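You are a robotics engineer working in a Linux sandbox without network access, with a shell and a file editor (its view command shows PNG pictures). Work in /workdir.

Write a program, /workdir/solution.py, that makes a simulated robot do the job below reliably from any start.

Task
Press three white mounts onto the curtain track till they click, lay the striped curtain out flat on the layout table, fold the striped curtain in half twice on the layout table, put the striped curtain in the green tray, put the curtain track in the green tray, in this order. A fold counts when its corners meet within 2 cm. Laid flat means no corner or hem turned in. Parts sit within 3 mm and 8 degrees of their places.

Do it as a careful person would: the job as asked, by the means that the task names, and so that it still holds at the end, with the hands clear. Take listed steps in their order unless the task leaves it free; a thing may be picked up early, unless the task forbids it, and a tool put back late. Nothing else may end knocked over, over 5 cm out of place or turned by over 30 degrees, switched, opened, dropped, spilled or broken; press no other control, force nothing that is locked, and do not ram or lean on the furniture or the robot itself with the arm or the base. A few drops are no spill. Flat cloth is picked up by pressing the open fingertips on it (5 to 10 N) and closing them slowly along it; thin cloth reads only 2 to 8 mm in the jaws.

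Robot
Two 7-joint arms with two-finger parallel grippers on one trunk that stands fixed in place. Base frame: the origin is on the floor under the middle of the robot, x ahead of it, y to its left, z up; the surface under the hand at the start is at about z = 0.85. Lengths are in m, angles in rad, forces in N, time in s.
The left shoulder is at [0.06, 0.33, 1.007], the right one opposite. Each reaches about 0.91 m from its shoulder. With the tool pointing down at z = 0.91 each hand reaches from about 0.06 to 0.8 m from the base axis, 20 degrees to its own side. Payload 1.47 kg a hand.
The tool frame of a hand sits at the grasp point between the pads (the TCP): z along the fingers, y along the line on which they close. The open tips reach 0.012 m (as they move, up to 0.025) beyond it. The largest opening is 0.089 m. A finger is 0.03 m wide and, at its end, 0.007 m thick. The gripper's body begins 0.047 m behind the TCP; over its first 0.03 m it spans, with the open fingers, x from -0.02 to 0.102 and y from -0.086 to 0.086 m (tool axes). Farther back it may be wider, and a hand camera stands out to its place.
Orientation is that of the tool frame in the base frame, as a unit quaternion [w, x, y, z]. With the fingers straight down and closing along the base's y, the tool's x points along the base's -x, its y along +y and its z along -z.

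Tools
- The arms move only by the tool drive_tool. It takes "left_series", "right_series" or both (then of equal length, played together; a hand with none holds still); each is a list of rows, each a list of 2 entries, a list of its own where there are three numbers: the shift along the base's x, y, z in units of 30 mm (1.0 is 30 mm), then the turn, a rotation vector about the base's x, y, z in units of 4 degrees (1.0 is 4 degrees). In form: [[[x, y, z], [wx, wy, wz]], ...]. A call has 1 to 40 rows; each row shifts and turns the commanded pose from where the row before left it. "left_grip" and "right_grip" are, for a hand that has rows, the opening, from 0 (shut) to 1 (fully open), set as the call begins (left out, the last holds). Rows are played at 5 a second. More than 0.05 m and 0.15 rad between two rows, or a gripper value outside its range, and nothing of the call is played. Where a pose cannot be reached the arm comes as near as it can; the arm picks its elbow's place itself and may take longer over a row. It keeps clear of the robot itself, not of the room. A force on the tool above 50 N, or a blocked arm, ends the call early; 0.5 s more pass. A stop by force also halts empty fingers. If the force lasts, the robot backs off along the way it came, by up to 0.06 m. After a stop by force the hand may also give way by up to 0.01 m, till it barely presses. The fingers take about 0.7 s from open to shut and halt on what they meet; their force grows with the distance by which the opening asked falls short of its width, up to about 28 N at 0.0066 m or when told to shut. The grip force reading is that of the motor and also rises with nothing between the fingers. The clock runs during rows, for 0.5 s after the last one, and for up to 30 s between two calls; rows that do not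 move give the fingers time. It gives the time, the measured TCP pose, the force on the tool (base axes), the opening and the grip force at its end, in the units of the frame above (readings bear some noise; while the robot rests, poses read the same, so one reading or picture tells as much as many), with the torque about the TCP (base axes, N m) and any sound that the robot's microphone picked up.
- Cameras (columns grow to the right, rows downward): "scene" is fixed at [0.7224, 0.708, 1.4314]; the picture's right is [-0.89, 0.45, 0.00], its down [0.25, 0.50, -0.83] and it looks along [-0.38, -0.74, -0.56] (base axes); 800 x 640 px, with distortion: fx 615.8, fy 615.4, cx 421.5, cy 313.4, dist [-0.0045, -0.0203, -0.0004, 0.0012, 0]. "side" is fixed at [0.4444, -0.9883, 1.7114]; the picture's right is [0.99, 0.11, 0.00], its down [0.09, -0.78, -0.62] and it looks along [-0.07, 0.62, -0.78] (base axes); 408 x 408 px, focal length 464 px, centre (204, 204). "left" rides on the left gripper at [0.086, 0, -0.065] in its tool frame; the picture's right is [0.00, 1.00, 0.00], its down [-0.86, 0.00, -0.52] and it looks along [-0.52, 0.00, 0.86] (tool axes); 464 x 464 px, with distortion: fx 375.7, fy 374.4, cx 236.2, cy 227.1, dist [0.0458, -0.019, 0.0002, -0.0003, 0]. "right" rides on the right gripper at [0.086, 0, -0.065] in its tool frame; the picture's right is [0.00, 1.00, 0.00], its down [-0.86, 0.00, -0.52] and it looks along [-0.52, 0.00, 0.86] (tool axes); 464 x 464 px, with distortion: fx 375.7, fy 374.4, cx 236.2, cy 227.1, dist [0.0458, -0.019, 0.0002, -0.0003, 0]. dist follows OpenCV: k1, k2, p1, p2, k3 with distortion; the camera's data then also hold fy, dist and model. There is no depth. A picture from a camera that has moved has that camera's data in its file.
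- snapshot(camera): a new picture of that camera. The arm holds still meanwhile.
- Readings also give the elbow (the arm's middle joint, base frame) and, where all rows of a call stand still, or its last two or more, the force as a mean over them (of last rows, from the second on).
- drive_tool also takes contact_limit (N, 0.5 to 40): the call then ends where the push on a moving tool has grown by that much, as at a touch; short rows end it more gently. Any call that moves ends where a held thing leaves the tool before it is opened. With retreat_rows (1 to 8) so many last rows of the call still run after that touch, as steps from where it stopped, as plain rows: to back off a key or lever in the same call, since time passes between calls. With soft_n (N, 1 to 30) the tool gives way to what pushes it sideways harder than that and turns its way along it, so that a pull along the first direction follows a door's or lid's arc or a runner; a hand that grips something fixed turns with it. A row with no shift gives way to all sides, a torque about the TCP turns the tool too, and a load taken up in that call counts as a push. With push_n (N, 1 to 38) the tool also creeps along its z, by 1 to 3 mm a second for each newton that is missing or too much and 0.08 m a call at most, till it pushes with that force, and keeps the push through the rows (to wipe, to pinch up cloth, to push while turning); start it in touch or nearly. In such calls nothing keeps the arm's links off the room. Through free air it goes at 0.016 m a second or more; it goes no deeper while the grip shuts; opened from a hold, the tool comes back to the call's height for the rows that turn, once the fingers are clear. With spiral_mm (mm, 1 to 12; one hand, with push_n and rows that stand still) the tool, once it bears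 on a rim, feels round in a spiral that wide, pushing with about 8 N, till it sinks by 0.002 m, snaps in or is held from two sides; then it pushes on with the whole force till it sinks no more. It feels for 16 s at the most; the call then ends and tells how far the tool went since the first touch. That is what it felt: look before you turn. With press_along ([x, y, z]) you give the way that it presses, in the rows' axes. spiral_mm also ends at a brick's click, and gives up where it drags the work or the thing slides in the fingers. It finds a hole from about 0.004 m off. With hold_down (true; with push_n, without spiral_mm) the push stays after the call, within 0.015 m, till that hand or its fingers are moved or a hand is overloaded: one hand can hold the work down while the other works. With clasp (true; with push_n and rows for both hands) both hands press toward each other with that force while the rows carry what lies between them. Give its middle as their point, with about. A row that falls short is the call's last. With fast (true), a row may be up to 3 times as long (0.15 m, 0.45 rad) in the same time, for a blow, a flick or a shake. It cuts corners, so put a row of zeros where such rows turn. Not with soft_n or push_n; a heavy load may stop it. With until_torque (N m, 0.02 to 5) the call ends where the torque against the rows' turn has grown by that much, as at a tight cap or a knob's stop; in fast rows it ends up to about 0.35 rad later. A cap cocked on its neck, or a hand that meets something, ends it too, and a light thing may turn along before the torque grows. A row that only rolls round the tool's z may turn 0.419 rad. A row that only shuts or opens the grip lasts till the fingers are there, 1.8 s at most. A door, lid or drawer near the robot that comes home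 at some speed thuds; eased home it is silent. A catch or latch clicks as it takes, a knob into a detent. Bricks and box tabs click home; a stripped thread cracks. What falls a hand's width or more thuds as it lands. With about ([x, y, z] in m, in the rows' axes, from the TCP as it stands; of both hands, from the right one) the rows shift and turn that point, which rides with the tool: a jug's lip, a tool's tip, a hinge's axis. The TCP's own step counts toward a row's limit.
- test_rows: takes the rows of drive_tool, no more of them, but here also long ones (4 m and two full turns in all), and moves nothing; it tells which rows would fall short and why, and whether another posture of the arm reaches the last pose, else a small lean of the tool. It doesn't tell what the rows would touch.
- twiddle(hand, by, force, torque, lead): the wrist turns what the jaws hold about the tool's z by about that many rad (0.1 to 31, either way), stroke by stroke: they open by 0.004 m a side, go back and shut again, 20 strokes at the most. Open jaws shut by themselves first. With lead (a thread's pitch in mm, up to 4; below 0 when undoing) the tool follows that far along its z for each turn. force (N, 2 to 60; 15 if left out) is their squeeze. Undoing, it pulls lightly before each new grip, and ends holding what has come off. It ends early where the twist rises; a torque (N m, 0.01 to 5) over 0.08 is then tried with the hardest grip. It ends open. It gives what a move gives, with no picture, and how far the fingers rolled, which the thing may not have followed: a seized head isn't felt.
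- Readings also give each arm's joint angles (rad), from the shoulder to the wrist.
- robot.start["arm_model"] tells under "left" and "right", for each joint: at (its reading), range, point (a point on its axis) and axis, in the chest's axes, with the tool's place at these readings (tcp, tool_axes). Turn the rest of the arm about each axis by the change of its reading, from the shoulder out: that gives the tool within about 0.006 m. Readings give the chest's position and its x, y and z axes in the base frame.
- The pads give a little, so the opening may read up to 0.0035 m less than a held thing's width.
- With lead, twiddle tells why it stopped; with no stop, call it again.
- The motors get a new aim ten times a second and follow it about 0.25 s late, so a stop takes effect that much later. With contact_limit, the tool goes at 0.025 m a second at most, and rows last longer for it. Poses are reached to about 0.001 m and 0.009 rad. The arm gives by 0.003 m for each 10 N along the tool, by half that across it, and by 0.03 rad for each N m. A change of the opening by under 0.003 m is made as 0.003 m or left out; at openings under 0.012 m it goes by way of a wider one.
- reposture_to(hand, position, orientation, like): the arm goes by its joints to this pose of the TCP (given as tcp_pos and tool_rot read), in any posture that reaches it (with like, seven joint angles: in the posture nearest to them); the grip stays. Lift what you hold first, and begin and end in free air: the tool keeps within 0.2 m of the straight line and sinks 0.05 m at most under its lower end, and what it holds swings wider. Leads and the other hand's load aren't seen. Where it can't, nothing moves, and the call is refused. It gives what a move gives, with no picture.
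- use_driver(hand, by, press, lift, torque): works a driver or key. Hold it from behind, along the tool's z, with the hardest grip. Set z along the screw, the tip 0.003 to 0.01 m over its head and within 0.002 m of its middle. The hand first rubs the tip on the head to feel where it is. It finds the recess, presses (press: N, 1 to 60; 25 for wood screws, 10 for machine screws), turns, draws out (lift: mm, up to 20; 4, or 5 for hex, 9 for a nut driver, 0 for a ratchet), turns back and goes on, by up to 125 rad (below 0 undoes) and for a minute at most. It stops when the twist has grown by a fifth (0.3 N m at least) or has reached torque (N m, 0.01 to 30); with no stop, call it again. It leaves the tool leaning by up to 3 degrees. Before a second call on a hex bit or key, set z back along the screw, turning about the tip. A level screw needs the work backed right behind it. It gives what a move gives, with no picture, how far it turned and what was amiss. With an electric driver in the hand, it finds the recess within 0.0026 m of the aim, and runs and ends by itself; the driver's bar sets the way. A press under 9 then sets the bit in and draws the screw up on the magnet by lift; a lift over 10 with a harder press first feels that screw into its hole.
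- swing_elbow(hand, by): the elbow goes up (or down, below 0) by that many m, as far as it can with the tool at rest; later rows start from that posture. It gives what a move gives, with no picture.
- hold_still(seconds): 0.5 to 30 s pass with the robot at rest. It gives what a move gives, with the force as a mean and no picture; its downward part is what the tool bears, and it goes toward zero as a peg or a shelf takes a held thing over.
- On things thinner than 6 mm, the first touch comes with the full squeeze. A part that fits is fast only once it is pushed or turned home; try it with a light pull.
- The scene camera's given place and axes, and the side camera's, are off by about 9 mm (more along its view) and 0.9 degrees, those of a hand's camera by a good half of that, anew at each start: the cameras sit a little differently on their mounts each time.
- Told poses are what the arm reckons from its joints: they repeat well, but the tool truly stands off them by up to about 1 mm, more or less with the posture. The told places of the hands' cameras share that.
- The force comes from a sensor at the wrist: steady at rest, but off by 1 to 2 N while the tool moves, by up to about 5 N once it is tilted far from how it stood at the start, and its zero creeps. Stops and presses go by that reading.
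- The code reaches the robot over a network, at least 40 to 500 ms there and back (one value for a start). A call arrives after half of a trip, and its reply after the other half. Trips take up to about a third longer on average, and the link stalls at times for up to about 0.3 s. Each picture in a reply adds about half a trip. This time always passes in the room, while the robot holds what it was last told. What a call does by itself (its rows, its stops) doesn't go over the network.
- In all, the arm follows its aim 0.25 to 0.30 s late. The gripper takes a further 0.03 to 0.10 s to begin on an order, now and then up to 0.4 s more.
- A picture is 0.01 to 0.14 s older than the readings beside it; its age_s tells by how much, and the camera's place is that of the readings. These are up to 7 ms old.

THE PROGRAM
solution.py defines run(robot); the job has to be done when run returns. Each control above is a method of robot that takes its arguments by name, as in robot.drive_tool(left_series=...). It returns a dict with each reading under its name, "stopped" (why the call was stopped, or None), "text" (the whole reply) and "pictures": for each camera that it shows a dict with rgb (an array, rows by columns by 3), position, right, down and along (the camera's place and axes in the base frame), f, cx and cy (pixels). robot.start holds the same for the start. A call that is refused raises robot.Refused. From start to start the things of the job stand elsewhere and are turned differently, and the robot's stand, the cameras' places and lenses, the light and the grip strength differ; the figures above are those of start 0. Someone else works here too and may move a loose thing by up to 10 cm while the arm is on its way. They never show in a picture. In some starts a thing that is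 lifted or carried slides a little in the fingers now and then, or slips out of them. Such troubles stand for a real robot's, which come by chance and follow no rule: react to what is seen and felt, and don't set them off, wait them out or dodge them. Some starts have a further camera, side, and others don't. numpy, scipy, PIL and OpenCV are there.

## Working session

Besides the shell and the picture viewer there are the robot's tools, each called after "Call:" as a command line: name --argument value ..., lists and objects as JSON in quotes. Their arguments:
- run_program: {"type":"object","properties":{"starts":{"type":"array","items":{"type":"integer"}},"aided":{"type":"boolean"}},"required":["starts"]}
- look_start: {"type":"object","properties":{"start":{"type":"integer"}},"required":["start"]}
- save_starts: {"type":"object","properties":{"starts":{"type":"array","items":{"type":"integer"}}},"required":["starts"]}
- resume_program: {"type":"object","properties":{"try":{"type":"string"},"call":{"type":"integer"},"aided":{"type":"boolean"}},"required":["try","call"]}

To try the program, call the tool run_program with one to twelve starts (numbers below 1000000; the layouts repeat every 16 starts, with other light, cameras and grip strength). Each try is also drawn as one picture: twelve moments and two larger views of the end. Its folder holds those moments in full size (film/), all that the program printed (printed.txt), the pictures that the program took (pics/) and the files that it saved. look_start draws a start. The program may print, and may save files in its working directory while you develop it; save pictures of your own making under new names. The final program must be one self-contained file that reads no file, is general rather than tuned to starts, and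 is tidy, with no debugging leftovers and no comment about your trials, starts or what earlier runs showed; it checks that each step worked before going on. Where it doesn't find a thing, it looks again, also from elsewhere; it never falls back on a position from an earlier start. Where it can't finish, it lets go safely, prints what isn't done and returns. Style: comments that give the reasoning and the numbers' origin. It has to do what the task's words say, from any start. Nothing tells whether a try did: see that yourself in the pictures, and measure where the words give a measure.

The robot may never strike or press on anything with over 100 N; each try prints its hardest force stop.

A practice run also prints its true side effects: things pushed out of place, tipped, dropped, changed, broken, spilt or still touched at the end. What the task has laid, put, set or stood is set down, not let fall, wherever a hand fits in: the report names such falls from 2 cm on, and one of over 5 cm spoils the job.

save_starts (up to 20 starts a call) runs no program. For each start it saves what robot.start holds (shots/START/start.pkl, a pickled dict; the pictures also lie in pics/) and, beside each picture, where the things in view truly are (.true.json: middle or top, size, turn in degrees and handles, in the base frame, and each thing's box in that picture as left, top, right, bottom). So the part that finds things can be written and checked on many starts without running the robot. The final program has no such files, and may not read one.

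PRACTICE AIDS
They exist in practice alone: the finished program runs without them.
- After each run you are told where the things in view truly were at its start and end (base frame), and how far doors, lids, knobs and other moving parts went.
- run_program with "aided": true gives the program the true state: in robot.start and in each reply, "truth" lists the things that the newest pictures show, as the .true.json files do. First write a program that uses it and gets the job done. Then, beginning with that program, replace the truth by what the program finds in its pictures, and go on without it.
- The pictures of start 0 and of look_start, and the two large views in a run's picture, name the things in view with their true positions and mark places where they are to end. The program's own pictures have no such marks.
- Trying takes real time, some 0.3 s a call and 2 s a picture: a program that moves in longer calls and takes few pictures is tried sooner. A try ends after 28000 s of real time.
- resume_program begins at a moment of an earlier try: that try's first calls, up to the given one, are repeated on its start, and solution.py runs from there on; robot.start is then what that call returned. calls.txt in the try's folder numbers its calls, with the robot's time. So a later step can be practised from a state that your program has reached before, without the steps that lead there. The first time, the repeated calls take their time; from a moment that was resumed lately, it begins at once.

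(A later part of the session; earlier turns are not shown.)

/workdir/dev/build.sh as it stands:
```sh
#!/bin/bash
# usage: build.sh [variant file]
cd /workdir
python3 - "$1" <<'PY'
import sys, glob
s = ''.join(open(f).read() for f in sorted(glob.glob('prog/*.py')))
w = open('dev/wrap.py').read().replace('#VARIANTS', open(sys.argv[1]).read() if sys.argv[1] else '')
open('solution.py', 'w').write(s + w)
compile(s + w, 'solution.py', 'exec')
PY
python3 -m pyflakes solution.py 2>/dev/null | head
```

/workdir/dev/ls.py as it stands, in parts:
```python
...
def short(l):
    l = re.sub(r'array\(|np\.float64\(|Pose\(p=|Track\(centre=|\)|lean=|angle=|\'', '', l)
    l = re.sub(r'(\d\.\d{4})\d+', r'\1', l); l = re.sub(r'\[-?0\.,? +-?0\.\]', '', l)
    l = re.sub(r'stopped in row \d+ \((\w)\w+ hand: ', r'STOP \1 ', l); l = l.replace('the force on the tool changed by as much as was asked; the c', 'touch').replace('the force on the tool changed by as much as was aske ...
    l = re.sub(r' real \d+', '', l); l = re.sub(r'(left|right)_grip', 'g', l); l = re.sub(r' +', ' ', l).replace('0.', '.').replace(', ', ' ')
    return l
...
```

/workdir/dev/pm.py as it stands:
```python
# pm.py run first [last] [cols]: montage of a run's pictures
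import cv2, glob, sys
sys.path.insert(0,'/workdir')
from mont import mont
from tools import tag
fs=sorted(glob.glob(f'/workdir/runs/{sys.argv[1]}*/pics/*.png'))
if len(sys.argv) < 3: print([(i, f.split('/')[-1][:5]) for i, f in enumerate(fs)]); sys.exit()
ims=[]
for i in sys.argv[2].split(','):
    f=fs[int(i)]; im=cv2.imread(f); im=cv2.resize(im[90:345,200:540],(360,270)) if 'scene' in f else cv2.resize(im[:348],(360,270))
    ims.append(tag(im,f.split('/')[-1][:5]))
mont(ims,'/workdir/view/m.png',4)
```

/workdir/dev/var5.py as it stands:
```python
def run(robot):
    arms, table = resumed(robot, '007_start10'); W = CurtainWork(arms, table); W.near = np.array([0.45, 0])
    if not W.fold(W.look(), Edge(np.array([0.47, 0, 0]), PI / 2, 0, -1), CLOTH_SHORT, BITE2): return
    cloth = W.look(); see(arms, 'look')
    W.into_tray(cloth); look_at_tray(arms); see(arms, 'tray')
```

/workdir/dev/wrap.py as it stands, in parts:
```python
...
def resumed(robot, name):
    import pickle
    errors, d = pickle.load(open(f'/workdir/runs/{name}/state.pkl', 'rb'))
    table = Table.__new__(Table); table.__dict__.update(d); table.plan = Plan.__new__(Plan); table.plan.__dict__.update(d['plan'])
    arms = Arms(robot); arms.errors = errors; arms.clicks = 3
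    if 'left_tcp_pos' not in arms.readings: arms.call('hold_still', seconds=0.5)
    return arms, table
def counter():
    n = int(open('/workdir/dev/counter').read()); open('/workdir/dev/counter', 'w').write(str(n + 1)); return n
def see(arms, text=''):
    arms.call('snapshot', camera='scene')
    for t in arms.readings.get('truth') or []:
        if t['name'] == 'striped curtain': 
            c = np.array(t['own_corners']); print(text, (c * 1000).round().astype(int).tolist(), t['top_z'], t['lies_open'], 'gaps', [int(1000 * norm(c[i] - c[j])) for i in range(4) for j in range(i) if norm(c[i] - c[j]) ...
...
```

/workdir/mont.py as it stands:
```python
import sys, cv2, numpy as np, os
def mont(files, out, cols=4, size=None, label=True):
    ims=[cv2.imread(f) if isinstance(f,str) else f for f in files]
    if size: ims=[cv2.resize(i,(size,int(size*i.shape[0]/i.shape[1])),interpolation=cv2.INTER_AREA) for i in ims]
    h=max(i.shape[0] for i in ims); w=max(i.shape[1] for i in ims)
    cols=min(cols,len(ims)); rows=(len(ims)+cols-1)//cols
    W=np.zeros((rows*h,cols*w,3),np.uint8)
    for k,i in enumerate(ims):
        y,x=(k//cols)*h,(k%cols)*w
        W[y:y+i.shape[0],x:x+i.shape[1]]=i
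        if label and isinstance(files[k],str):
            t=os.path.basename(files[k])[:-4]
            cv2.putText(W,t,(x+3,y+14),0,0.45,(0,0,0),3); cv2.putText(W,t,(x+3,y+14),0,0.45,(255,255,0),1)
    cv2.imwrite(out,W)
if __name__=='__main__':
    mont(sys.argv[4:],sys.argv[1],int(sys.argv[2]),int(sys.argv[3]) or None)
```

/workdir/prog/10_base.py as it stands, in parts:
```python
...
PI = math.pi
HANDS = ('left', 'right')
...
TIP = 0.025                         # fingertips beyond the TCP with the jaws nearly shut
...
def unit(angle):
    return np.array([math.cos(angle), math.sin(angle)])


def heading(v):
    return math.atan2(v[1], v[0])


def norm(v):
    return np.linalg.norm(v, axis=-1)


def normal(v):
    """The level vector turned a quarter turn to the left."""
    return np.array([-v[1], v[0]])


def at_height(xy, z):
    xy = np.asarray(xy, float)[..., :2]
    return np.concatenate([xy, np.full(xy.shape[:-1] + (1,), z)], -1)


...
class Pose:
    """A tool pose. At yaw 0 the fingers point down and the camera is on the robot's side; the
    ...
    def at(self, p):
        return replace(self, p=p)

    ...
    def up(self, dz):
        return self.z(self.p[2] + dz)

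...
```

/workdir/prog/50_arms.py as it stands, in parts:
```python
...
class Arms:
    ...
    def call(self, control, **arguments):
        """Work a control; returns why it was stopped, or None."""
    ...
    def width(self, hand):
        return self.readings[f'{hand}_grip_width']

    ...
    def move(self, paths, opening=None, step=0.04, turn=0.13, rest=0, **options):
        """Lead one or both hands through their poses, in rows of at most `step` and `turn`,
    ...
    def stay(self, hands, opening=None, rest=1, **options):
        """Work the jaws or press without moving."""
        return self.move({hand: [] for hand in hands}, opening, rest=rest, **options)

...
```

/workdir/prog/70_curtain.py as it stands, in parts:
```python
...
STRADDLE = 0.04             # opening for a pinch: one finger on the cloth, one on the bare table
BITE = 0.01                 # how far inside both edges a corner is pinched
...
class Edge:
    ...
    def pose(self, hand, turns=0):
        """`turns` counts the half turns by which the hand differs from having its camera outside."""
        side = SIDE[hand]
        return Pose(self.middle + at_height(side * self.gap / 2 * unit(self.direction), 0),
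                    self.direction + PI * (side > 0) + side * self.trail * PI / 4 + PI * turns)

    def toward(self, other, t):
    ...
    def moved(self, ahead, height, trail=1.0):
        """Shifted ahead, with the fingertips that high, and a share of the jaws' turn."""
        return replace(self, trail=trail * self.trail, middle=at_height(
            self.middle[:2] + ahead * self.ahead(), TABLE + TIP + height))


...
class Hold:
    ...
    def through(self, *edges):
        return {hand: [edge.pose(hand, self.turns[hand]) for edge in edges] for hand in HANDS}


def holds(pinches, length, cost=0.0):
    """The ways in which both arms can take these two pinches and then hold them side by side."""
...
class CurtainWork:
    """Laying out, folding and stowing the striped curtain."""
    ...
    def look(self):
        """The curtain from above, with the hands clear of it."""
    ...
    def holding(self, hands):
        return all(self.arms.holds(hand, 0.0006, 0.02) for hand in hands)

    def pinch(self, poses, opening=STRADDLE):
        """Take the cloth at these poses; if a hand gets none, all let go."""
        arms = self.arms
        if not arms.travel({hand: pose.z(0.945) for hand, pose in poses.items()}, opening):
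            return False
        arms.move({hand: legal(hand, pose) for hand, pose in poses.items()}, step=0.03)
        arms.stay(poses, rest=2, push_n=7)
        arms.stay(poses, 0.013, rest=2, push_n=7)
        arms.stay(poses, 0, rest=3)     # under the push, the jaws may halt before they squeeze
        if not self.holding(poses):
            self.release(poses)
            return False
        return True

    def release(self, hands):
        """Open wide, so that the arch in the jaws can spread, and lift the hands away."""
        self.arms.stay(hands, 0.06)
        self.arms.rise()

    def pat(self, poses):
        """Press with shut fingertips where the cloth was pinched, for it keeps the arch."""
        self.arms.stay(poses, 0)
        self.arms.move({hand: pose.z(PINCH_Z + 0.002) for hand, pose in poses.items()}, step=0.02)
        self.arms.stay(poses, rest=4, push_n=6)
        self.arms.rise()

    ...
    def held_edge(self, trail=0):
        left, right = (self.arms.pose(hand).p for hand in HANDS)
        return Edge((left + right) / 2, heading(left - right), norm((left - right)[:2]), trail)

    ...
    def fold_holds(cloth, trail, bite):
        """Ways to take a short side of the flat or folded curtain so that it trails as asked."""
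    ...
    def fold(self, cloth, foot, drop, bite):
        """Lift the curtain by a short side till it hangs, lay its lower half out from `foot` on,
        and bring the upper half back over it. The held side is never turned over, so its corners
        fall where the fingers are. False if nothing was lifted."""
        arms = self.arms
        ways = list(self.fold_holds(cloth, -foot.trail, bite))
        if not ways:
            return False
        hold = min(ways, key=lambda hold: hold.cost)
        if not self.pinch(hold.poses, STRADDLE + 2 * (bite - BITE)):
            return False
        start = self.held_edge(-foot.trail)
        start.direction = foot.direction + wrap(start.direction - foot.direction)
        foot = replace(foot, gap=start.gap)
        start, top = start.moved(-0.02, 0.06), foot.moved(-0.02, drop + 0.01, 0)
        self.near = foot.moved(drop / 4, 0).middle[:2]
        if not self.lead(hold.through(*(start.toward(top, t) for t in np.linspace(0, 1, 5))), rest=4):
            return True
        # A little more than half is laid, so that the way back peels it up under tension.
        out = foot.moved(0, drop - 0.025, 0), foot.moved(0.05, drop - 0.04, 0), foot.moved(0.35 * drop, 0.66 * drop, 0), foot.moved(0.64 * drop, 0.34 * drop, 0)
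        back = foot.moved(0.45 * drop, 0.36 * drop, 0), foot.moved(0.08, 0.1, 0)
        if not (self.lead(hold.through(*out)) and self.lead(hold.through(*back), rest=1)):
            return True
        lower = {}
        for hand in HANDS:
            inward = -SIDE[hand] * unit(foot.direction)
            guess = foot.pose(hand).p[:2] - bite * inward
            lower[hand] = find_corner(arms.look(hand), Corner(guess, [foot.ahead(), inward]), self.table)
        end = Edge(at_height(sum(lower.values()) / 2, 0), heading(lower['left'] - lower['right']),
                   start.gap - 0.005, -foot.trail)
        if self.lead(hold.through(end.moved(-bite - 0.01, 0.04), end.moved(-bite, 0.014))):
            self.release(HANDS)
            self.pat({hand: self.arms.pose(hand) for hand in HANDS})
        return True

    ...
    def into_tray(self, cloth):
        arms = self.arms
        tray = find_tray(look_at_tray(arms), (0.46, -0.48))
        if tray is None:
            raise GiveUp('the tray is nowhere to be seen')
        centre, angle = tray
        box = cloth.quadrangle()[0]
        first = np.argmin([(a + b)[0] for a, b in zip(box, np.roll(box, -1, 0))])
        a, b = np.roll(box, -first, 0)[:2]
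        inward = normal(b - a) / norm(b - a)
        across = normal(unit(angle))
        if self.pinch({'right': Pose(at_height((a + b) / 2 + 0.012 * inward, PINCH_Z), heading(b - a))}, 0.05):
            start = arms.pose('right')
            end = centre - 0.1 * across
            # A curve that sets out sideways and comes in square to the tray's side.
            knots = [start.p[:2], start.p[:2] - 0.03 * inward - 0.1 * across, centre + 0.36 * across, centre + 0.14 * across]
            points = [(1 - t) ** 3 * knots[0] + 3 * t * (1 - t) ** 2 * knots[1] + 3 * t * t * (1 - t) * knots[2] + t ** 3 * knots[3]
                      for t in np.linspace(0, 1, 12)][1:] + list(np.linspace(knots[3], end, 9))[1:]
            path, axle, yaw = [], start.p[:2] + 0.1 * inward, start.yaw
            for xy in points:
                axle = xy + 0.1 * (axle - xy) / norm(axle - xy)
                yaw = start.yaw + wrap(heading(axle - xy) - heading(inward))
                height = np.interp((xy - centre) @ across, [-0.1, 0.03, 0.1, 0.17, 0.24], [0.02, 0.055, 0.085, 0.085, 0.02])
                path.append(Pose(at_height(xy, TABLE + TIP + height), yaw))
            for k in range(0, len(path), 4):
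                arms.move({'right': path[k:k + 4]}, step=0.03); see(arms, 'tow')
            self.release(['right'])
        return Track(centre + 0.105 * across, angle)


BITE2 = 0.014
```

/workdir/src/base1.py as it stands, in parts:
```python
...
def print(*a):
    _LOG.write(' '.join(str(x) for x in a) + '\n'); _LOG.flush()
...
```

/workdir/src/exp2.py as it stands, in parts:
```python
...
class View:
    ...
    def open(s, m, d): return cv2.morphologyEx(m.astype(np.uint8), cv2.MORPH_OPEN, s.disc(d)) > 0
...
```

```bash
cd /workdir; python3 dev/ls.py 028_start10 4 36 -a -c | cut -c1-200 | grep -v "fast: True"; grep -h "push_n': 7.*grip" runs/0[12]*/log.txt | sed 's/F\[[^]]*\]//g; s/| \([lr]\) \[[^]]*\]/\1/g; s/.*grip.: //' | cut -c1-90 | tail -42
```

```text
 [4 drive l2 r2 {} t=241] | l [.5668 -.0811 .9445] F[.2 .0 -.3] w.0476 gf.0 | r [.4023 -.1375 .9452] F[-.4 -.2 .1] w.048 gf.0
 [5 drive l3 r3 {} t=242] | l [.5674 -.0804 .8799] F[.1 .3 .2] w.0476 gf.0 | r [.403 -.1362 .8784] F[-.3 -.5 .0] w.048 gf.1
 [6 drive l2 r2 {push_n: 7} t=243] | l [.5671 -.0806 .875] F[.6 .1 2.3] w.0476 gf.5 | r [.4035 -.1365 .875] F[-.5 -.8 3.2] w.0484 gf.3
    T curtain [[.285 .159 .853] [.283 .153 .854] [.403 -.151 .854] [.398 -.15 .855]] top .866 open .5
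 [7 drive l2 r2 {push_n: 7 g: .15 g: .15} t=245] | l [.5661 -.0818 .8768] F[-3.0 .2 6.5] w.0133 gf1.8 | r [.4059 -.1348 .8771] F[1.9 1.2 8.4] w.0116 gf1.6
    T curtain [[.295 .154 .854] [.294 .147 .854] [.416 -.144 .858] [.41 -.136 .852]] top .874 open .49
 [8 drive l3 r3 {g: .0 g: .0} t=251] | l [.5645 -.0837 .8765] F[-6.2 -1.0 7.0] w.0023 gf28.1 | r [.4065 -.1353 .8769] F[3.9 2.0 7.5] w.0029 gf4.6
    T curtain [[.295 .154 .854] [.294 .144 .853] [.419 -.141 .858] [.412 -.136 .851]] top .875 open .49
 [9 drive l1 r1 {g: .67 g: .67} t=253] | l [.5627 -.0839 .8776] F[.3 .1 -.1] w.0601 gf.0 | r [.4072 -.1351 .8777] F[-.3 -.3 .1] w.0601 gf.1
    T curtain [[.296 .153 .854] [.294 .143 .853] [.414 -.139 .859] [.414 -.137 .857]] top .871 open .48
 [10 drive l3 r3 {} t=254] | l [.5666 -.0801 .9599] F[.5 -.1 -.1] w.0601 gf.0 | r [.4022 -.1368 .959] F[-.1 -.7 -.3] w.0601 gf.1
    T curtain [[.296 .153 .854] [.294 .143 .853] [.409 -.146 .86] [.413 -.142 .859]] top .871 open .48
10 < pinch False
10 < fold False
10 END cpu .8138
0.0} t=364 real 6]   l  w0.002 gf27.7 r  w0.002 gf27.4
0.0} t=342 real 7]   l  w0.0064 gf28.0 r  w0.002 gf28.1
0.0} t=360 real 7]   l  w0.002 gf28.0 r  w0.002 gf27.9
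0.0} t=342 real 10]   l  w0.006 gf28.0 r  w0.002 gf27.9
0.0} t=367 real 6]   l  w0.0 gf18.6 r  w0.002 gf27.6
0.0} t=347 real 4]   l  w0.0064 gf28.3 r  w0.002 gf27.8
0.0} t=373 real 12]   l  w0.0 gf20.0 r  w0.0023 gf27.2
0.0} t=348 real 5]   l  w0.006 gf27.7 r  w0.002 gf27.6
0.0} t=348 real 6]   l  w0.0064 gf28.0 r  w0.002 gf27.9
0.0} t=348 real 5]   l  w0.006 gf28.1 r  w0.002 gf27.9
0.0} t=348 real 5]   l  w0.002 gf28.0 r  w0.002 gf28.6
0.0} t=181 real 11]   l  w0.0016 gf28.0 r  w0.002 gf27.9
0.0} t=210 real 4]   l  w0.0016 gf28.1 r  w0.002 gf27.2
0.0} t=234 real 24]   l  w0.004 gf3.9 r  w0.0016 gf28.2
0.0} t=248 real 7]   l  w0.002 gf28.0 r  w0.002 gf27.7
0.0} t=269 real 6]   r  w0.004 gf27.9
0.0} t=211 real 9]   l  w0.0016 gf28.0 r  w0.0 gf22.7
0.0} t=227 real 5]   l  w0.0016 gf28.0 r  w0.0 gf22.7
0.22} t=210 real 3]   r  w0.0196 gf0.1
0.0} t=216 real 17]   r  w0.0023 gf7.5
0.22} t=231 real 5]   l  w0.0179 gf1.1
0.0} t=232 real 7]   l  w0.002 gf24.9
0.22} t=246 real 2]   r  w0.02 gf0.5
0.0} t=252 real 14]   r  w0.0016 gf3.6
0.22} t=267 real 3]   l  w0.02 gf1.1
0.0} t=273 real 17]   l  w0.002 gf3.2
0.0} t=212 real 8]   l  w0.0016 gf27.8 r  w0.002 gf27.9
0.0} t=212 real 8]   l  w0.0016 gf27.4 r  w0.002 gf28.1
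0.0} t=211 real 12]   l  w0.002 gf28.0 r  w0.0 gf21.2
0.0} t=211 real 12]   l  w0.002 gf28.0 r  w0.0016 gf27.4
0.0} t=211 real 14]   l  w0.002 gf27.8 r  w0.0016 gf27.9
0.0} t=239 real 47]   l  w0.0023 gf10.2 r  w0.002 gf27.8
0.0} t=257 real 13]   r  w0.004 gf28.0
0.0} t=211 real 7]   l  w0.002 gf27.4 r  w0.0016 gf27.7
0.0} t=237 real 12]   l  w0.002 gf27.8 r  w0.002 gf28.0
0.0} t=266 real 11]   r  w0.002 gf28.2
0.0} t=211 real 8]   l  w0.002 gf28.0 r  w0.0016 gf27.4
0.0} t=248 real 36]   l  w0.0036 gf10.6 r  w0.002 gf28.2
0.0} t=267 real 11]   r  w0.0096 gf27.7
0.15} t=245 real 11]   l  w0.0133 gf1.8 r  w0.0116 gf1.6
```

```bash
cd /workdir; sed -i "s/\.replace('0\.', '\.')/.replace(' 0.', ' .').replace('[0.', '[.').replace('-0.', '-.').replace('w0.', 'w.')/" dev/ls.py; python3 - <<'E'
s=open('/workdir/prog/70_curtain.py').read()
s=s.replace('''        arms.stay(poses, 0.013, rest=2, push_n=7)
        arms.stay(poses, 0, rest=3)     # under the push, the jaws may halt before they squeeze
''','''        arms.stay(poses, 0, rest=2, push_n=7)
        # The jaws may halt short of their squeeze while the fingertips rub on the table.
        arms.move({hand: arms.pose(hand).up(0.008) for hand in poses}, 0, rest=3)
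''')
open('/workdir/prog/70_curtain.py','w').write(s)
E
dev/build.sh dev/var5.py
```

```text
(no output)
```

Call:
resume_program --try "027_start10" --call 166 --aided true

```text
start 10: the program ran to its end; ended at 303 s after 46 calls; force stops 0; side effects: none; picture: runs/029_start10/film.png
truly, at the start (base frame, m): curtain track middle [0.658, -0.145, 0.86], turned -166.0 degrees; track mount middle [0.698, 0.057, 0.861], turned -150.0 degrees; track mount middle [0.616, 0.248, 0.861], turned 143.0 degrees; track mount middle [0.574, -0.012, 0.861], turned -86.0 degrees; striped curtain middle [0.457, 0.256, 0.868], its own corners [[0.441, 0.374, 0.851], [0.349, 0.249, 0.851], [0.572, 0.192, 0.851], [0.522, 0.348, 0.851]], 26% lying open; layout table top [0.54, -0.1, 0.85], turned -90.0 degrees; green tray top [0.485, -0.48, 0.854], turned -90.0 degrees
truly, at the end (base frame, m): curtain track middle [0.74, -0.405, 0.86], turned -90.0 degrees; track mount middle [0.739, -0.29, 0.873], turned -120.0 degrees; track mount middle [0.74, -0.52, 0.873], turned 159.0 degrees; track mount middle [0.74, -0.405, 0.873], turned 64.0 degrees; striped curtain middle [0.472, -0.518, 0.862], its own corners [[0.476, -0.368, 0.855], [0.592, -0.488, 0.858], [0.583, -0.432, 0.856], [0.438, -0.527, 0.856]], 30% lying open; layout table top [0.54, -0.1, 0.85], turned -90.0 degrees; green tray top [0.485, -0.487, 0.854], turned -90.0 degrees; van curtain middle [0.48, 0.649, 0.851], its own corners [[0.317, 0.859, 0.851], [0.317, 0.455, 0.851], [0.635, 0.447, 0.851], [0.634, 0.849, 0.851]], 100% lying open; kit tray middle [0.485, -0.487, 0.867], turned -90.0 degrees
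look [[475, 60, 851], [442, -104, 855], [477, -96, 851], [385, 80, 852]] 0.886 0.32 gaps [36, 92]
tow [[439, 47, 852], [492, -126, 853], [526, -92, 851], [342, -13, 854]] 0.894 0.29 gaps [48]
tow [[386, -59, 852], [557, -103, 852], [545, -51, 851], [384, -174, 853]] 0.894 0.3 gaps [53]
tow [[483, -237, 852], [585, -313, 851], [589, -270, 851], [440, -338, 888]] 0.958 0.22 gaps [43]
tow [[473, -335, 854], [588, -400, 857], [577, -344, 863], [437, -442, 860]] 0.919 0.25 gaps [57]
tow [[476, -362, 855], [592, -482, 858], [583, -427, 857], [438, -521, 856]] 0.895 0.29 gaps [55]
tray [[476, -368, 855], [592, -488, 858], [583, -432, 856], [438, -527, 856]] 0.89 0.3 gaps [56]
```

```bash
cd /workdir; python3 dev/ls.py 029_start10 6 22 -a -c | cut -c1-200 | grep -v "fast: True"; python3 dev/pm.py 029 2,3,4,5
```

```text
 [6 drive l2 r2 {push_n: 7} t=243] | l [.567 -.0809 .8749] F[.4 .3 2.9] w.0476 gf0.4 | r [.403 -.1363 .8751] F[-.4 -1.1 2.5] w.0484 gf0.2
    T curtain [[.285 .159 .854] [.283 .153 .854] [.404 -.15 .853] [.397 -.15 .855]] top .866 open .5
 [7 drive l2 r2 {push_n: 7 g: .0 g: .0} t=246] | l [.5649 -.0836 .8766] F[-5.0 -1.1 6.7] w.0023 gf27.6 | r [.4054 -.1352 .8768] F[2.6 .4 7.3] w.0016 gf28.1
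    T curtain [[.295 .154 .854] [.294 .145 .853] [.417 -.14 .861] [.411 -.139 .851]] top .873 open .49
 [8 drive l4 r4 {g: .0 g: .0} t=247] | l [.5639 -.0833 .8795] F[-4.0 -1.2 1.0] w.002 gf28.2 | r [.4041 -.1356 .8805] F[4.2 .8 -.2] w.0016 gf28.0
    T curtain [[.295 .154 .854] [.293 .144 .853] [.416 -.141 .864] [.414 -.141 .855]] top .876 open .49
 [9 drive l22 r22 {} t=252] | l [.4924 .0841 1.2055] F[.4 -3.2 -.1] w.002 gf28.2 | r [.4884 -.0839 1.205] F[-.1 2.9 -.4] w.0016 gf27.7
    T curtain [[.469 .052 .855] [.497 -.103 .895] [.488 -.067 1.189] [.526 .082 1.004]] top 1.202 open .1
 [10 drive l13 r13 {} t=255] | l [.2652 .0851 .985] F[.4 -3.7 -.3] w.002 gf27.9 | r [.2653 -.0836 .9852] F[-.3 3.2 -.1] w.0016 gf27.5
    T curtain [[.462 .059 .851] [.443 -.101 .857] [.265 -.067 .969] [.371 .083 .852]] top .982 open .38
 [11 drive l7 r7 {} t=257] | l [.39 .0845 .975] F[.2 -3.7 .2] w.002 gf28.0 | r [.3898 -.0841 .974] F[-.3 3.2 .0] w.0016 gf27.6
    T curtain [[.462 .059 .851] [.443 -.101 .857] [.389 -.068 .958] [.372 .082 .852]] top .972 open .31
 [12 snaps {camera: left} t=257]
12 < find_corner [.5082 .0962]
 [13 snaps {camera: right} t=257]
13 < find_corner [ .4471 -.106 ]
 [14 drive l10 r10 {} t=260] | l [.4886 .0782 .8878] F[.3 -.1 -.2] w.002 gf27.8 | r [.4401 -.0804 .8877] F[.1 .0 -.2] w.0016 gf28.1
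    T curtain [[.467 .06 .851] [.444 -.102 .854] [.453 -.073 .872] [.384 .079 .852]] top .888 open .29
 [15 drive l1 r1 {g: .67 g: .67} t=262] | l [.4886 .0783 .8879] F[.6 .2 -.2] w.0605 gf0.0 | r [.4401 -.0808 .8877] F[.0 -.3 .0] w.0601 gf0.0
    T curtain [[.467 .06 .852] [.444 -.103 .854] [.465 -.095 .851] [.383 .079 .852]] top .886 open .31
 [16 drive l2 r2 {} t=263]
 [17 drive l1 r1 {g: .0 g: .0} t=264] | l [.4884 .0783 .9647] F[.1 .0 -.3] w.0 gf21.2 | r [.4402 -.0804 .9653] F[.0 -.8 -.1] w.0 gf22.4
 [18 drive l5 r5 {} t=266] | l [.4884 .0783 .8815] F[.6 .2 .1] w.0 gf21.2 | r [.4399 -.0799 .881] F[-.3 -.4 .3] w.0 gf22.4
    T curtain [[.47 .06 .851] [.444 -.103 .851] [.475 -.094 .851] [.383 .079 .852]] top .886 open .31
 [19 drive l4 r4 {push_n: 6} t=267] | l [.4886 .0782 .877] F[-.4 .6 7.8] w.0 gf21.2 | r [.4402 -.0799 .877] F[-1.7 -1.0 7.8] w.0 gf22.5
    T curtain [[.474 .06 .85] [.444 -.103 .85] [.476 -.095 .851] [.385 .079 .852]] top .888 open .31
 [20 drive l3 r3 {} t=268] | l [.4883 .0785 .9616] F[.2 .2 -.2] w.0 gf21.5 | r [.4394 -.0814 .9614] F[.1 -.4 -.4] w.0 gf22.5
    T curtain [[.475 .06 .851] [.442 -.104 .855] [.477 -.096 .851] [.385 .08 .852]] top .886 open .32
20 < fold True
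 [22 snaps {camera: left} t=271]
22 < cloth flaw inf rag .013 box [[.314 -.11] [.486 -.097] [.507 .151] [.33 .139]] corners [([.473 -.099] 0]
```

View /workdir/view/m.png

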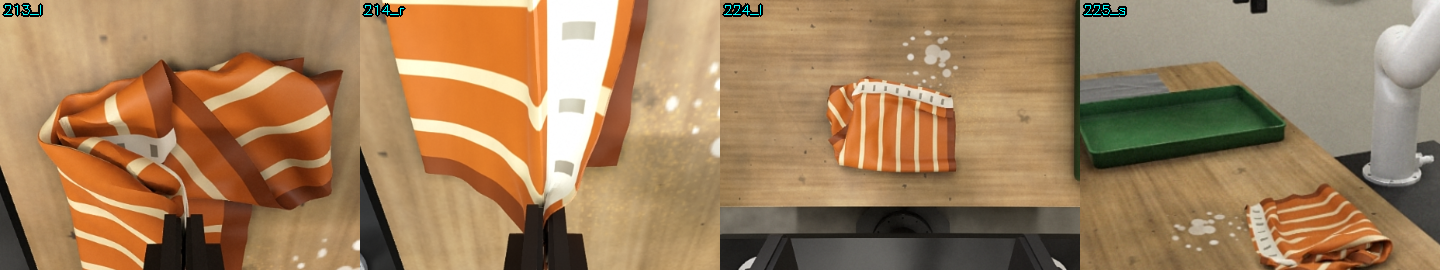

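```bash
cd /workdir; cat > dev/var6.py <<'E'
def run(robot):
    arms, table = resumed(robot, '007_start10'); W = CurtainWork(arms, table); W.near = np.array([0.45, 0])
    V = [(0.02, 0.064), (0.025, 0.08), (0.028, 0.05), (0.02, 0.05)]
    c0 = counter()
    for k in range(8):
        bite, opening = V[(k + c0) % 4]
        cloth = W.look(); ways = list(W.fold_holds(cloth, 1, bite))
        if not ways: print('no way'); return
        hold = min(ways, key=lambda h: h.cost); before = see(arms, f'-- {bite} {opening}')
        if not W.pinch(hold.poses, opening): print('empty'); continue
        w = [arms.width(h) for h in HANDS]
        start = W.held_edge(1); start.gap -= 0.002
        arms.move(hold.through(start.moved(-0.02, 0.06), start.moved(-0.09, 0.19, 0.3)), step=0.03, rest=3)
        arms.call('snapshot', camera='right')
        c = np.array([t for t in arms.readings['truth'] if t['name'] == 'striped curtain'][0]['own_corners'])
        print('   w', w, 'rel', ((c[2:] - arms.pose('right').p + [0, 0, TIP]) * 1000).round().astype(int).tolist())
        if c[2:, 2].min() < 1: print('   DROPPED')
        arms.move(hold.through(start.moved(-0.02, 0.06), start.moved(0.0, 0.014)), step=0.03)
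        W.release(HANDS); W.pat({h: arms.pose(h) for h in HANDS})
    see(arms, 'end')
E
echo 0 > dev/counter; dev/build.sh dev/var6.py
```

```text
(no output)
```

Call:
resume_program --try "027_start10" --call 166 --aided true

```text
start 10: the program ran to its end; ended at 375 s after 91 calls; force stops 0; side effects: none; picture: runs/030_start10/film.png
truly, at the start (base frame, m): curtain track middle [0.658, -0.145, 0.86], turned -166.0 degrees; track mount middle [0.698, 0.057, 0.861], turned -150.0 degrees; track mount middle [0.616, 0.248, 0.861], turned 143.0 degrees; track mount middle [0.574, -0.012, 0.861], turned -86.0 degrees; striped curtain middle [0.457, 0.256, 0.868], its own corners [[0.441, 0.374, 0.851], [0.349, 0.249, 0.851], [0.572, 0.192, 0.851], [0.522, 0.348, 0.851]], 26% lying open; layout table top [0.54, -0.1, 0.85], turned -90.0 degrees; green tray top [0.485, -0.48, 0.854], turned -90.0 degrees
truly, at the end (base frame, m): curtain track middle [0.74, -0.405, 0.86], turned -90.0 degrees; track mount middle [0.739, -0.29, 0.873], turned -120.0 degrees; track mount middle [0.74, -0.52, 0.873], turned 159.0 degrees; track mount middle [0.74, -0.405, 0.873], turned 64.0 degrees; striped curtain middle [0.495, -0.066, 0.856], its own corners [[0.359, 0.034, 0.855], [0.359, 0.025, 0.854], [0.446, -0.193, 0.851], [0.451, -0.19, 0.859]], 41% lying open; layout table top [0.54, -0.1, 0.85], turned -90.0 degrees; green tray top [0.485, -0.48, 0.854], turned -90.0 degrees; kit tray middle [0.485, -0.48, 0.867], turned -90.0 degrees
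-- 0.02 0.064 [[285, 159, 853], [283, 153, 853], [408, -149, 852], [397, -150, 854]] 0.865 0.5 gaps [6, 11]
empty
-- 0.025 0.08 [[299, 143, 854], [298, 136, 854], [422, -154, 856], [425, -150, 858]] 0.878 0.49 gaps [7, 5]
empty
-- 0.028 0.05 [[306, 130, 854], [304, 122, 854], [432, -161, 857], [432, -154, 857]] 0.88 0.47 gaps [8, 7]
empty
-- 0.02 0.05 [[305, 122, 854], [303, 112, 854], [437, -172, 855], [438, -163, 857]] 0.877 0.48 gaps [10, 9]
   w [0.0023, 0.0032] rel [[16, 1, 1], [15, 1, 0]]
-- 0.02 0.064 [[319, 62, 855], [318, 52, 854], [420, -190, 851], [439, -175, 856]] 0.883 0.42 gaps [10, 24]
   w [0.0023, 0.0023] rel [[-3, 0, 1], [15, 2, 1]]
-- 0.025 0.08 [[350, 30, 854], [350, 21, 854], [431, -189, 851], [444, -188, 859]] 0.884 0.4 gaps [8, 15]
empty
-- 0.028 0.05 [[359, 34, 855], [359, 25, 854], [446, -193, 851], [451, -190, 859]] 0.883 0.41 gaps [9, 9]
empty
no way
```

```bash
cd /workdir; grep -h "push_n': 7.*grip" -A4 runs/030*/log.txt | grep "^\[" | sed 's/| \([lr]\) \[[^]]*, \([0-9.]*\)\]/\1 \2/g; s/.*grip.: //' | cut -c1-130; python3 dev/pm.py 030 | cut -c1-400
```

```text
0.0} t=249 real 45]   l 0.8762 F[-3.2, -1.1, 6.9] w0.0023 gf12.0 r 0.8768 F[3.6, 0.3, 8.4] w0.0023 gf6.9
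0.0} t=250 real 13]   l 0.8784 F[-3.2, -1.2, 0.1] w0.0023 gf11.9 r 0.8804 F[3.7, 1.0, 0.0] w0.0023 gf6.3
0.0} t=267 real 58]   l 0.8763 F[-4.8, -0.7, 6.8] w0.0023 gf23.5 r 0.8768 F[4.5, 0.7, 5.5] w0.0036 gf7.4
0.0} t=268 real 15]   l 0.8784 F[-3.7, -0.7, 0.4] w0.0023 gf23.1 r 0.8808 F[3.4, 0.7, 0.1] w0.0036 gf7.2
0.0} t=286 real 52]   l 0.8765 F[-4.9, -1.2, 6.6] w0.0036 gf7.6 r 0.8767 F[2.9, 1.2, 6.8] w0.004 gf3.4
0.0} t=287 real 15]   l 0.8792 F[-2.6, -1.1, 0.3] w0.0029 gf6.4 r 0.8799 F[2.7, 0.4, 0.5] w0.004 gf3.6
0.0} t=301 real 20]   l 0.8765 F[-6.8, -3.2, 5.8] w0.0023 gf27.4 r 0.8767 F[5.6, 1.9, 6.8] w0.0032 gf27.5
0.0} t=302 real 13]   l 0.8787 F[-8.0, -2.8, 0.1] w0.0023 gf28.5 r 0.8802 F[8.1, 2.5, -0.2] w0.0032 gf27.9
0.0} t=327 real 18]   l 0.8797 F[-3.8, -1.9, 7.7] w0.0029 gf27.9 r 0.878 F[5.4, 1.9, 5.8] w0.0023 gf27.6
0.0} t=328 real 13]   l 0.8815 F[-4.8, -1.7, 0.4] w0.0023 gf28.0 r 0.8813 F[5.2, 1.3, 0.0] w0.0023 gf28.1
0.0} t=358 real 57]   l 0.8771 F[-3.8, -1.4, 7.1] w0.0085 gf4.0 r 0.8769 F[1.9, 1.6, 7.6] w0.0032 gf11.5
0.0} t=359 real 17]   l 0.8803 F[-2.9, -1.4, 1.0] w0.004 gf20.4 r 0.8804 F[3.4, 0.8, 0.1] w0.0032 gf11.3
[(0, '200_s'), (1, '202_l'), (2, '203_s'), (3, '214_l'), (4, '215_s'), (5, '226_l'), (6, '227_s'), (7, '238_l'), (8, '239_s'), (9, '247_r'), (10, '258_l'), (11, '259_s'), (12, '267_r'), (13, '277_l'), (14, '278_s'), (15, '289_l'), (16, '290_s'), (17, '297_l')]
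```

```bash
cd /workdir; cat > dev/var6.py <<'E'
def holding(self, hands): return all(self.arms.holds(hand, 0.0006, 0.02) or self.arms.width(hand) > 0.0006 for hand in hands)
CurtainWork.holding = holding
def run(robot):
    arms, table = resumed(robot, '007_start10'); W = CurtainWork(arms, table); W.near = np.array([0.45, 0])
    V = [(0.02, 0.064), (0.028, 0.05), (0.02, 0.05), (0.025, 0.08)]
    c0 = counter()
    st = lambda: [(arms.width(h), arms.readings[h + '_grip_force']) for h in HANDS]
    for k in range(4):
        bite, opening = V[(k + c0) % 4]
        cloth = W.look(); ways = list(W.fold_holds(cloth, 1, bite))
        if not ways: print('no way'); return
        hold = min(ways, key=lambda h: h.cost); before = see(arms, f'-- {bite} {opening}')
        if not W.pinch(hold.poses, opening): print('empty'); continue
        print('   ', st())
        for o in ([0.0009], [0], [0.005, 0])[:3 if k % 2 else 0]:
            weak = [h for h in HANDS if arms.readings[h + '_grip_force'] < 20]
            if weak:
                for x in o: arms.stay(weak, x, rest=2); print('    ', x, st())
        start = W.held_edge(1); start.gap -= 0.006
        arms.move(hold.through(start.moved(-0.02, 0.06), start.moved(-0.09, 0.19, 0.3)), step=0.03, rest=3)
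        arms.call('snapshot', camera='right')
        c = np.array([t for t in arms.readings['truth'] if t['name'] == 'striped curtain'][0]['own_corners'])
        print('   w', st(), 'rel', ((c[2:] - arms.pose('right').p + [0, 0, TIP]) * 1000).round().astype(int).tolist())
        if c[2:, 2].min() < 1: print('   DROPPED')
        arms.move(hold.through(start.moved(-0.08, 0.06), start.moved(-0.02, 0.014)), step=0.03)
        W.release(HANDS); W.pat({h: arms.pose(h) for h in HANDS})
    see(arms, 'end')
E
echo 0 > dev/counter; dev/build.sh dev/var6.py
```

```text
(no output)
```

Call:
resume_program --try "027_start10" --call 166 --aided true

```text
start 10: the program ran to its end; ended at 389 s after 83 calls; force stops 0; side effects: none; picture: runs/031_start10/film.png
truly, at the start (base frame, m): curtain track middle [0.658, -0.145, 0.86], turned -166.0 degrees; track mount middle [0.698, 0.057, 0.861], turned -150.0 degrees; track mount middle [0.616, 0.248, 0.861], turned 143.0 degrees; track mount middle [0.574, -0.012, 0.861], turned -86.0 degrees; striped curtain middle [0.457, 0.256, 0.868], its own corners [[0.441, 0.374, 0.851], [0.349, 0.249, 0.851], [0.572, 0.192, 0.851], [0.522, 0.348, 0.851]], 26% lying open; layout table top [0.54, -0.1, 0.85], turned -90.0 degrees; green tray top [0.485, -0.48, 0.854], turned -90.0 degrees
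truly, at the end (base frame, m): curtain track middle [0.74, -0.405, 0.86], turned -90.0 degrees; track mount middle [0.739, -0.29, 0.873], turned -120.0 degrees; track mount middle [0.74, -0.52, 0.873], turned 159.0 degrees; track mount middle [0.74, -0.405, 0.873], turned 64.0 degrees; striped curtain middle [0.473, 0.038, 0.859], its own corners [[0.356, 0.064, 0.854], [0.356, 0.059, 0.853], [0.364, -0.116, 0.853], [0.49, -0.01, 0.864]], 35% lying open; layout table top [0.54, -0.1, 0.85], turned -90.0 degrees; green tray top [0.485, -0.48, 0.854], turned -90.0 degrees; kit tray middle [0.485, -0.48, 0.867], turned -90.0 degrees; fabric swatch middle [0.95, -0.038, 0.852], its own corners [[0.85, 0.011, 0.851], [0.851, 0.011, 0.854], [1.05, 0.006, 0.853], [1.049, 0.008, 0.851]], 52% lying open
-- 0.02 0.064 [[285, 159, 853], [283, 153, 853], [408, -149, 852], [397, -150, 854]] 0.865 0.5 gaps [6, 11]
    [(0.0023, 10.2), (0.0032, 11.4)]
   w [(0.002, 10.0), (0.0029, 10.6)] rel [[21, 2, 5], [24, -4, 5]]
-- 0.028 0.05 [[314, 101, 854], [313, 94, 854], [407, -139, 851], [418, -133, 858]] 0.885 0.41 gaps [7, 14]
    [(0.0036, 3.0), (0.0048, 3.5)]
     0.0009 [(0.0036, 3.1), (0.0048, 4.2)]
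     0 [(0.0036, 2.9), (0.0048, 4.0)]
     0.005 [(0.0056, 1.1), (0.0048, 3.1)]
     0 [(0.0023, 28.3), (0.0048, 3.1)]
   w [(0.0023, 27.9), (0.002, 27.5)] rel [[-6, 0, -13], [21, -10, -3]]
-- 0.02 0.05 [[319, 92, 854], [318, 84, 854], [388, -121, 851], [427, -109, 856]] 0.879 0.39 gaps [8, 41]
    [(0.0029, 5.2), (0.002, 25.8)]
   w [(0.0029, 5.4), (0.002, 25.5)] rel [[-21, -3, 8], [17, 4, 10]]
-- 0.025 0.08 [[318, 93, 854], [317, 87, 854], [374, -119, 851], [412, -112, 851]] 0.889 0.37 gaps [6, 38]
    [(0.0036, 12.4), (0.002, 28.2)]
     0.0009 [(0.0036, 12.4), (0.002, 27.6)]
     0 [(0.0036, 11.8), (0.002, 27.8)]
     0.005 [(0.0052, 1.5), (0.002, 27.9)]
     0 [(0.0032, 27.5), (0.002, 28.0)]
   w [(0.0029, 27.9), (0.002, 27.9)] rel [[-9, -9, -2], [105, 15, -128]]
   DROPPED
end [[356, 64, 854], [356, 59, 853], [364, -116, 853], [490, -10, 864]] 0.907 0.35 gaps [5]
```

```bash
cd /workdir; python3 - <<'E'
s=open('/workdir/prog/70_curtain.py').read()
s=s.replace('''        return all(self.arms.holds(hand, 0.0006, 0.02) for hand in hands)''','''        return all(0.0006 < self.arms.width(hand) < 0.02 for hand in hands)''')
s=s.replace('''        # The jaws may halt short of their squeeze while the fingertips rub on the table.
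        arms.move({hand: arms.pose(hand).up(0.008) for hand in poses}, 0, rest=3)
''','''        arms.move({hand: arms.pose(hand).up(0.008) for hand in poses}, rest=2)
''')
s=s.replace('''            self.pat({hand: self.arms.pose(hand) for hand in HANDS})
''','''            if bite == BITE:
                self.pat({hand: self.arms.pose(hand) for hand in HANDS})
''')
s=s.replace("BITE2 = 0.014","BITE2 = 0.018")
s=s.replace("foot = replace(foot, gap=start.gap)","foot = replace(foot, gap=start.gap - 0.004)").replace("start.gap - 0.005, -foot","start.gap - 0.006, -foot")
open('/workdir/prog/70_curtain.py','w').write(s)
E
dev/build.sh dev/var5.py
```

```text
(no output)
```

Call:
resume_program --try "027_start10" --call 166 --aided true

```text
start 10: the program ran to its end; ended at 298 s after 42 calls; force stops 0; side effects: none; picture: runs/032_start10/film.png
truly, at the start (base frame, m): curtain track middle [0.658, -0.145, 0.86], turned -166.0 degrees; track mount middle [0.698, 0.057, 0.861], turned -150.0 degrees; track mount middle [0.616, 0.248, 0.861], turned 143.0 degrees; track mount middle [0.574, -0.012, 0.861], turned -86.0 degrees; striped curtain middle [0.457, 0.256, 0.868], its own corners [[0.441, 0.374, 0.851], [0.349, 0.249, 0.851], [0.572, 0.192, 0.851], [0.522, 0.348, 0.851]], 26% lying open; layout table top [0.54, -0.1, 0.85], turned -90.0 degrees; green tray top [0.485, -0.48, 0.854], turned -90.0 degrees
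truly, at the end (base frame, m): curtain track middle [0.74, -0.405, 0.86], turned -90.0 degrees; track mount middle [0.739, -0.29, 0.873], turned -120.0 degrees; track mount middle [0.74, -0.52, 0.873], turned 159.0 degrees; track mount middle [0.74, -0.405, 0.873], turned 64.0 degrees; striped curtain middle [0.465, -0.508, 0.859], its own corners [[0.525, -0.385, 0.855], [0.593, -0.479, 0.864], [0.547, -0.425, 0.855], [0.533, -0.415, 0.863]], 31% lying open; layout table top [0.54, -0.1, 0.85], turned -90.0 degrees; green tray top [0.485, -0.488, 0.854], turned -90.0 degrees; van curtain middle [0.48, 0.649, 0.851], its own corners [[0.317, 0.859, 0.851], [0.317, 0.455, 0.851], [0.635, 0.447, 0.851], [0.634, 0.849, 0.851]], 100% lying open; kit tray middle [0.485, -0.488, 0.867], turned -90.0 degrees
look [[495, -56, 850], [431, -123, 858], [487, -45, 862], [488, -55, 861]] 0.893 0.27 gaps [93, 18, 96, 13, 88, 10]
tow [[520, -25, 851], [494, -130, 857], [503, -37, 852], [503, -43, 852]] 0.894 0.27 gaps [20, 93, 24, 87, 5]
tow [[477, -16, 851], [549, -96, 858], [480, -39, 853], [483, -41, 852]] 0.889 0.28 gaps [23, 89, 25, 86, 3]
tow [[527, -211, 851], [588, -299, 858], [535, -240, 852], [531, -237, 857]] 0.949 0.24 gaps [30, 79, 26, 84, 7]
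tow [[530, -332, 901], [593, -393, 864], [545, -344, 864], [538, -344, 878]] 0.909 0.25 gaps [95, 41, 68, 27, 74, 15]
tow [[525, -377, 855], [592, -471, 864], [547, -418, 855], [533, -408, 863]] 0.884 0.3 gaps [46, 70, 32, 86, 18]
tray [[525, -385, 855], [593, -479, 864], [547, -425, 855], [533, -415, 863]] 0.883 0.31 gaps [45, 71, 32, 87, 18]
```

```bash
cd /workdir; python3 dev/ls.py 032_start10 6 18 -a -c | cut -c1-200 | grep -v "fast: True"; python3 dev/pm.py 032 2,3,4,5,8,9,11,12
```

```text
 [6 drive l2 r2 {push_n: 7} t=243] | l [.5625 -.0782 .8734] F[.9 .0 2.0] w.0556 gf0.1 | r [.4055 -.1321 .8738] F[-.3 -.9 2.1] w.056 gf0.5
 [7 drive l2 r2 {push_n: 7 g: .0 g: .0} t=249] | l [.5594 -.0814 .8764] F[-6.2 -.7 7.5] w.0036 gf7.4 | r [.4087 -.1303 .8768] F[5.1 1.0 6.7] w.0029 gf6.5
    T curtain [[.299 .151 .854] [.298 .142 .853] [.423 -.137 .852] [.415 -.133 .857]] top .878 open .47
 [8 drive l3 r3 {} t=250] | l [.5583 -.0812 .8786] F[-5.0 -1.2 .6] w.0032 gf6.3 | r [.4071 -.1311 .8812] F[5.4 1.2 -.3] w.0029 gf5.9
    T curtain [[.299 .151 .854] [.298 .142 .853] [.422 -.137 .856] [.414 -.134 .862]] top .88 open .47
 [9 drive l22 r22 {} t=255] | r [.4901 -.0812 1.2049] F[2.9 -4.8 .3] w.0023 gf6.0
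    T curtain [[.482 -.053 .857] [.475 -.119 .9] [.49 -.065 1.18] [.49 -.07 1.185]] top 1.21 open .07
 [10 drive l13 r13 {} t=258] | r [.2633 -.0795 .9806] F[1.4 -15.4 -2.2] w.0023 gf5.7
    T curtain [[.486 -.055 .851] [.432 -.123 .857] [.263 -.064 .956] [.263 -.069 .961]] top .986 open .35
 [11 drive l7 r7 {} t=260] | r [.3919 -.0816 .9742] F[.2 -19.7 -3.5] w.0023 gf6.3
    T curtain [[.486 -.055 .851] [.432 -.123 .857] [.391 -.066 .949] [.391 -.071 .955]] top .978 open .28
 [12 snaps {camera: left} t=260]
12 < find_corner [.476 .0988]
 [13 snaps {camera: right} t=260]
13 < find_corner [ .493 -.0619]
 [14 drive l8 r8 {} t=263] | l [.4559 .0864 .8874] F[.1 .2 .2] w.0023 gf3.6 | r [.4715 -.0512 .8916] F[-.3 -.9 -.2] w.0023 gf5.9
    T curtain [[.495 -.055 .851] [.431 -.123 .857] [.48 -.039 .866] [.476 -.044 .872]] top .894 open .26
 [15 drive l1 r1 {g: .67 g: .67} t=265] | l [.4557 .0864 .8874] F[.3 .3 -.2] w.0595 gf0.0 | r [.4714 -.0512 .8918] F[-.2 -.5 -.1] w.0595 gf0.0
    T curtain [[.495 -.056 .85] [.431 -.123 .858] [.487 -.045 .862] [.488 -.055 .861]] top .895 open .27
 [16 drive l2 r2 {} t=266]
16 < fold True
 [18 snaps {camera: left} t=268]
18 < cloth flaw inf rag .018 box [[.315 -.134] [.49 -.093] [.487 .11] [.311 .102]] corners [([.429 -.124] None]
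```

View /workdir/view/m.png

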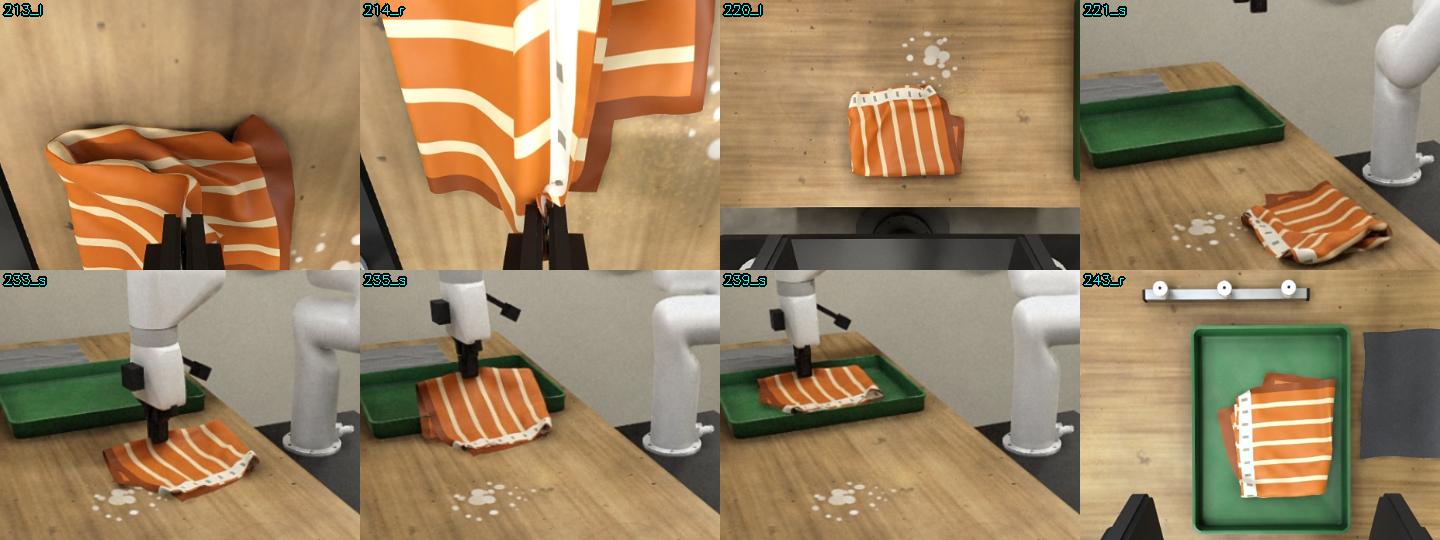

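```bash
cd /workdir; python3 - <<'E'
s=open('/workdir/prog/70_curtain.py').read()
s=s.replace('''        return Pose(self.middle + at_height(side * self.gap / 2 * unit(self.direction), 0),
                    self.direction + PI * (side > 0) + side * self.trail * PI / 4 + PI * turns)
''','''        # Hands that are close together lean apart, or a camera between them would touch.
        lean = -side * 0.2 * (self.gap < 0.19) * (1 - abs(self.trail)) * unit(self.direction)
        return Pose(self.middle + at_height(side * self.gap / 2 * unit(self.direction) - TIP * lean, 0),
                    self.direction + PI * (side > 0) + side * self.trail * PI / 4 + PI * turns, lean)
''')
s=s.replace("def pinch(self, poses, opening=STRADDLE):","def pinch(self, poses, opening=STRADDLE, shift=None):")
s=s.replace('''        arms.stay(poses, 0, rest=2, push_n=7)
''','''        if shift is None:
            arms.stay(poses, 0, rest=2, push_n=7)
        else:
            for gap in np.linspace(opening, 0, 5)[1:]:
                arms.move({hand: arms.pose(hand).at(arms.pose(hand).p + at_height(shift / 4, 0)) for hand in poses}, gap, push_n=7)
''')
s=s.replace('''        if not self.pinch(hold.poses, STRADDLE + 2 * (bite - BITE)):''','''        opening = STRADDLE + 2 * (bite - BITE)
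        inward = -foot.trail * normal(hold.poses['left'].p - hold.poses['right'].p)
        if not self.pinch(hold.poses, opening, None if bite == BITE else 0.4 * opening * inward / norm(inward)):''')
s=s.replace("heading(b - a))}, 0.05):","heading(b - a))}, 0.04, 0.02 * inward):").replace("(a + b) / 2 + 0.012 * inward","(a + b) / 2 + 0.008 * inward")
s=s.replace("BITE2 = 0.018","BITE2 = 0.016")
open('/workdir/prog/70_curtain.py','w').write(s)
E
dev/build.sh dev/var5.py
```

```text
(no output)
```

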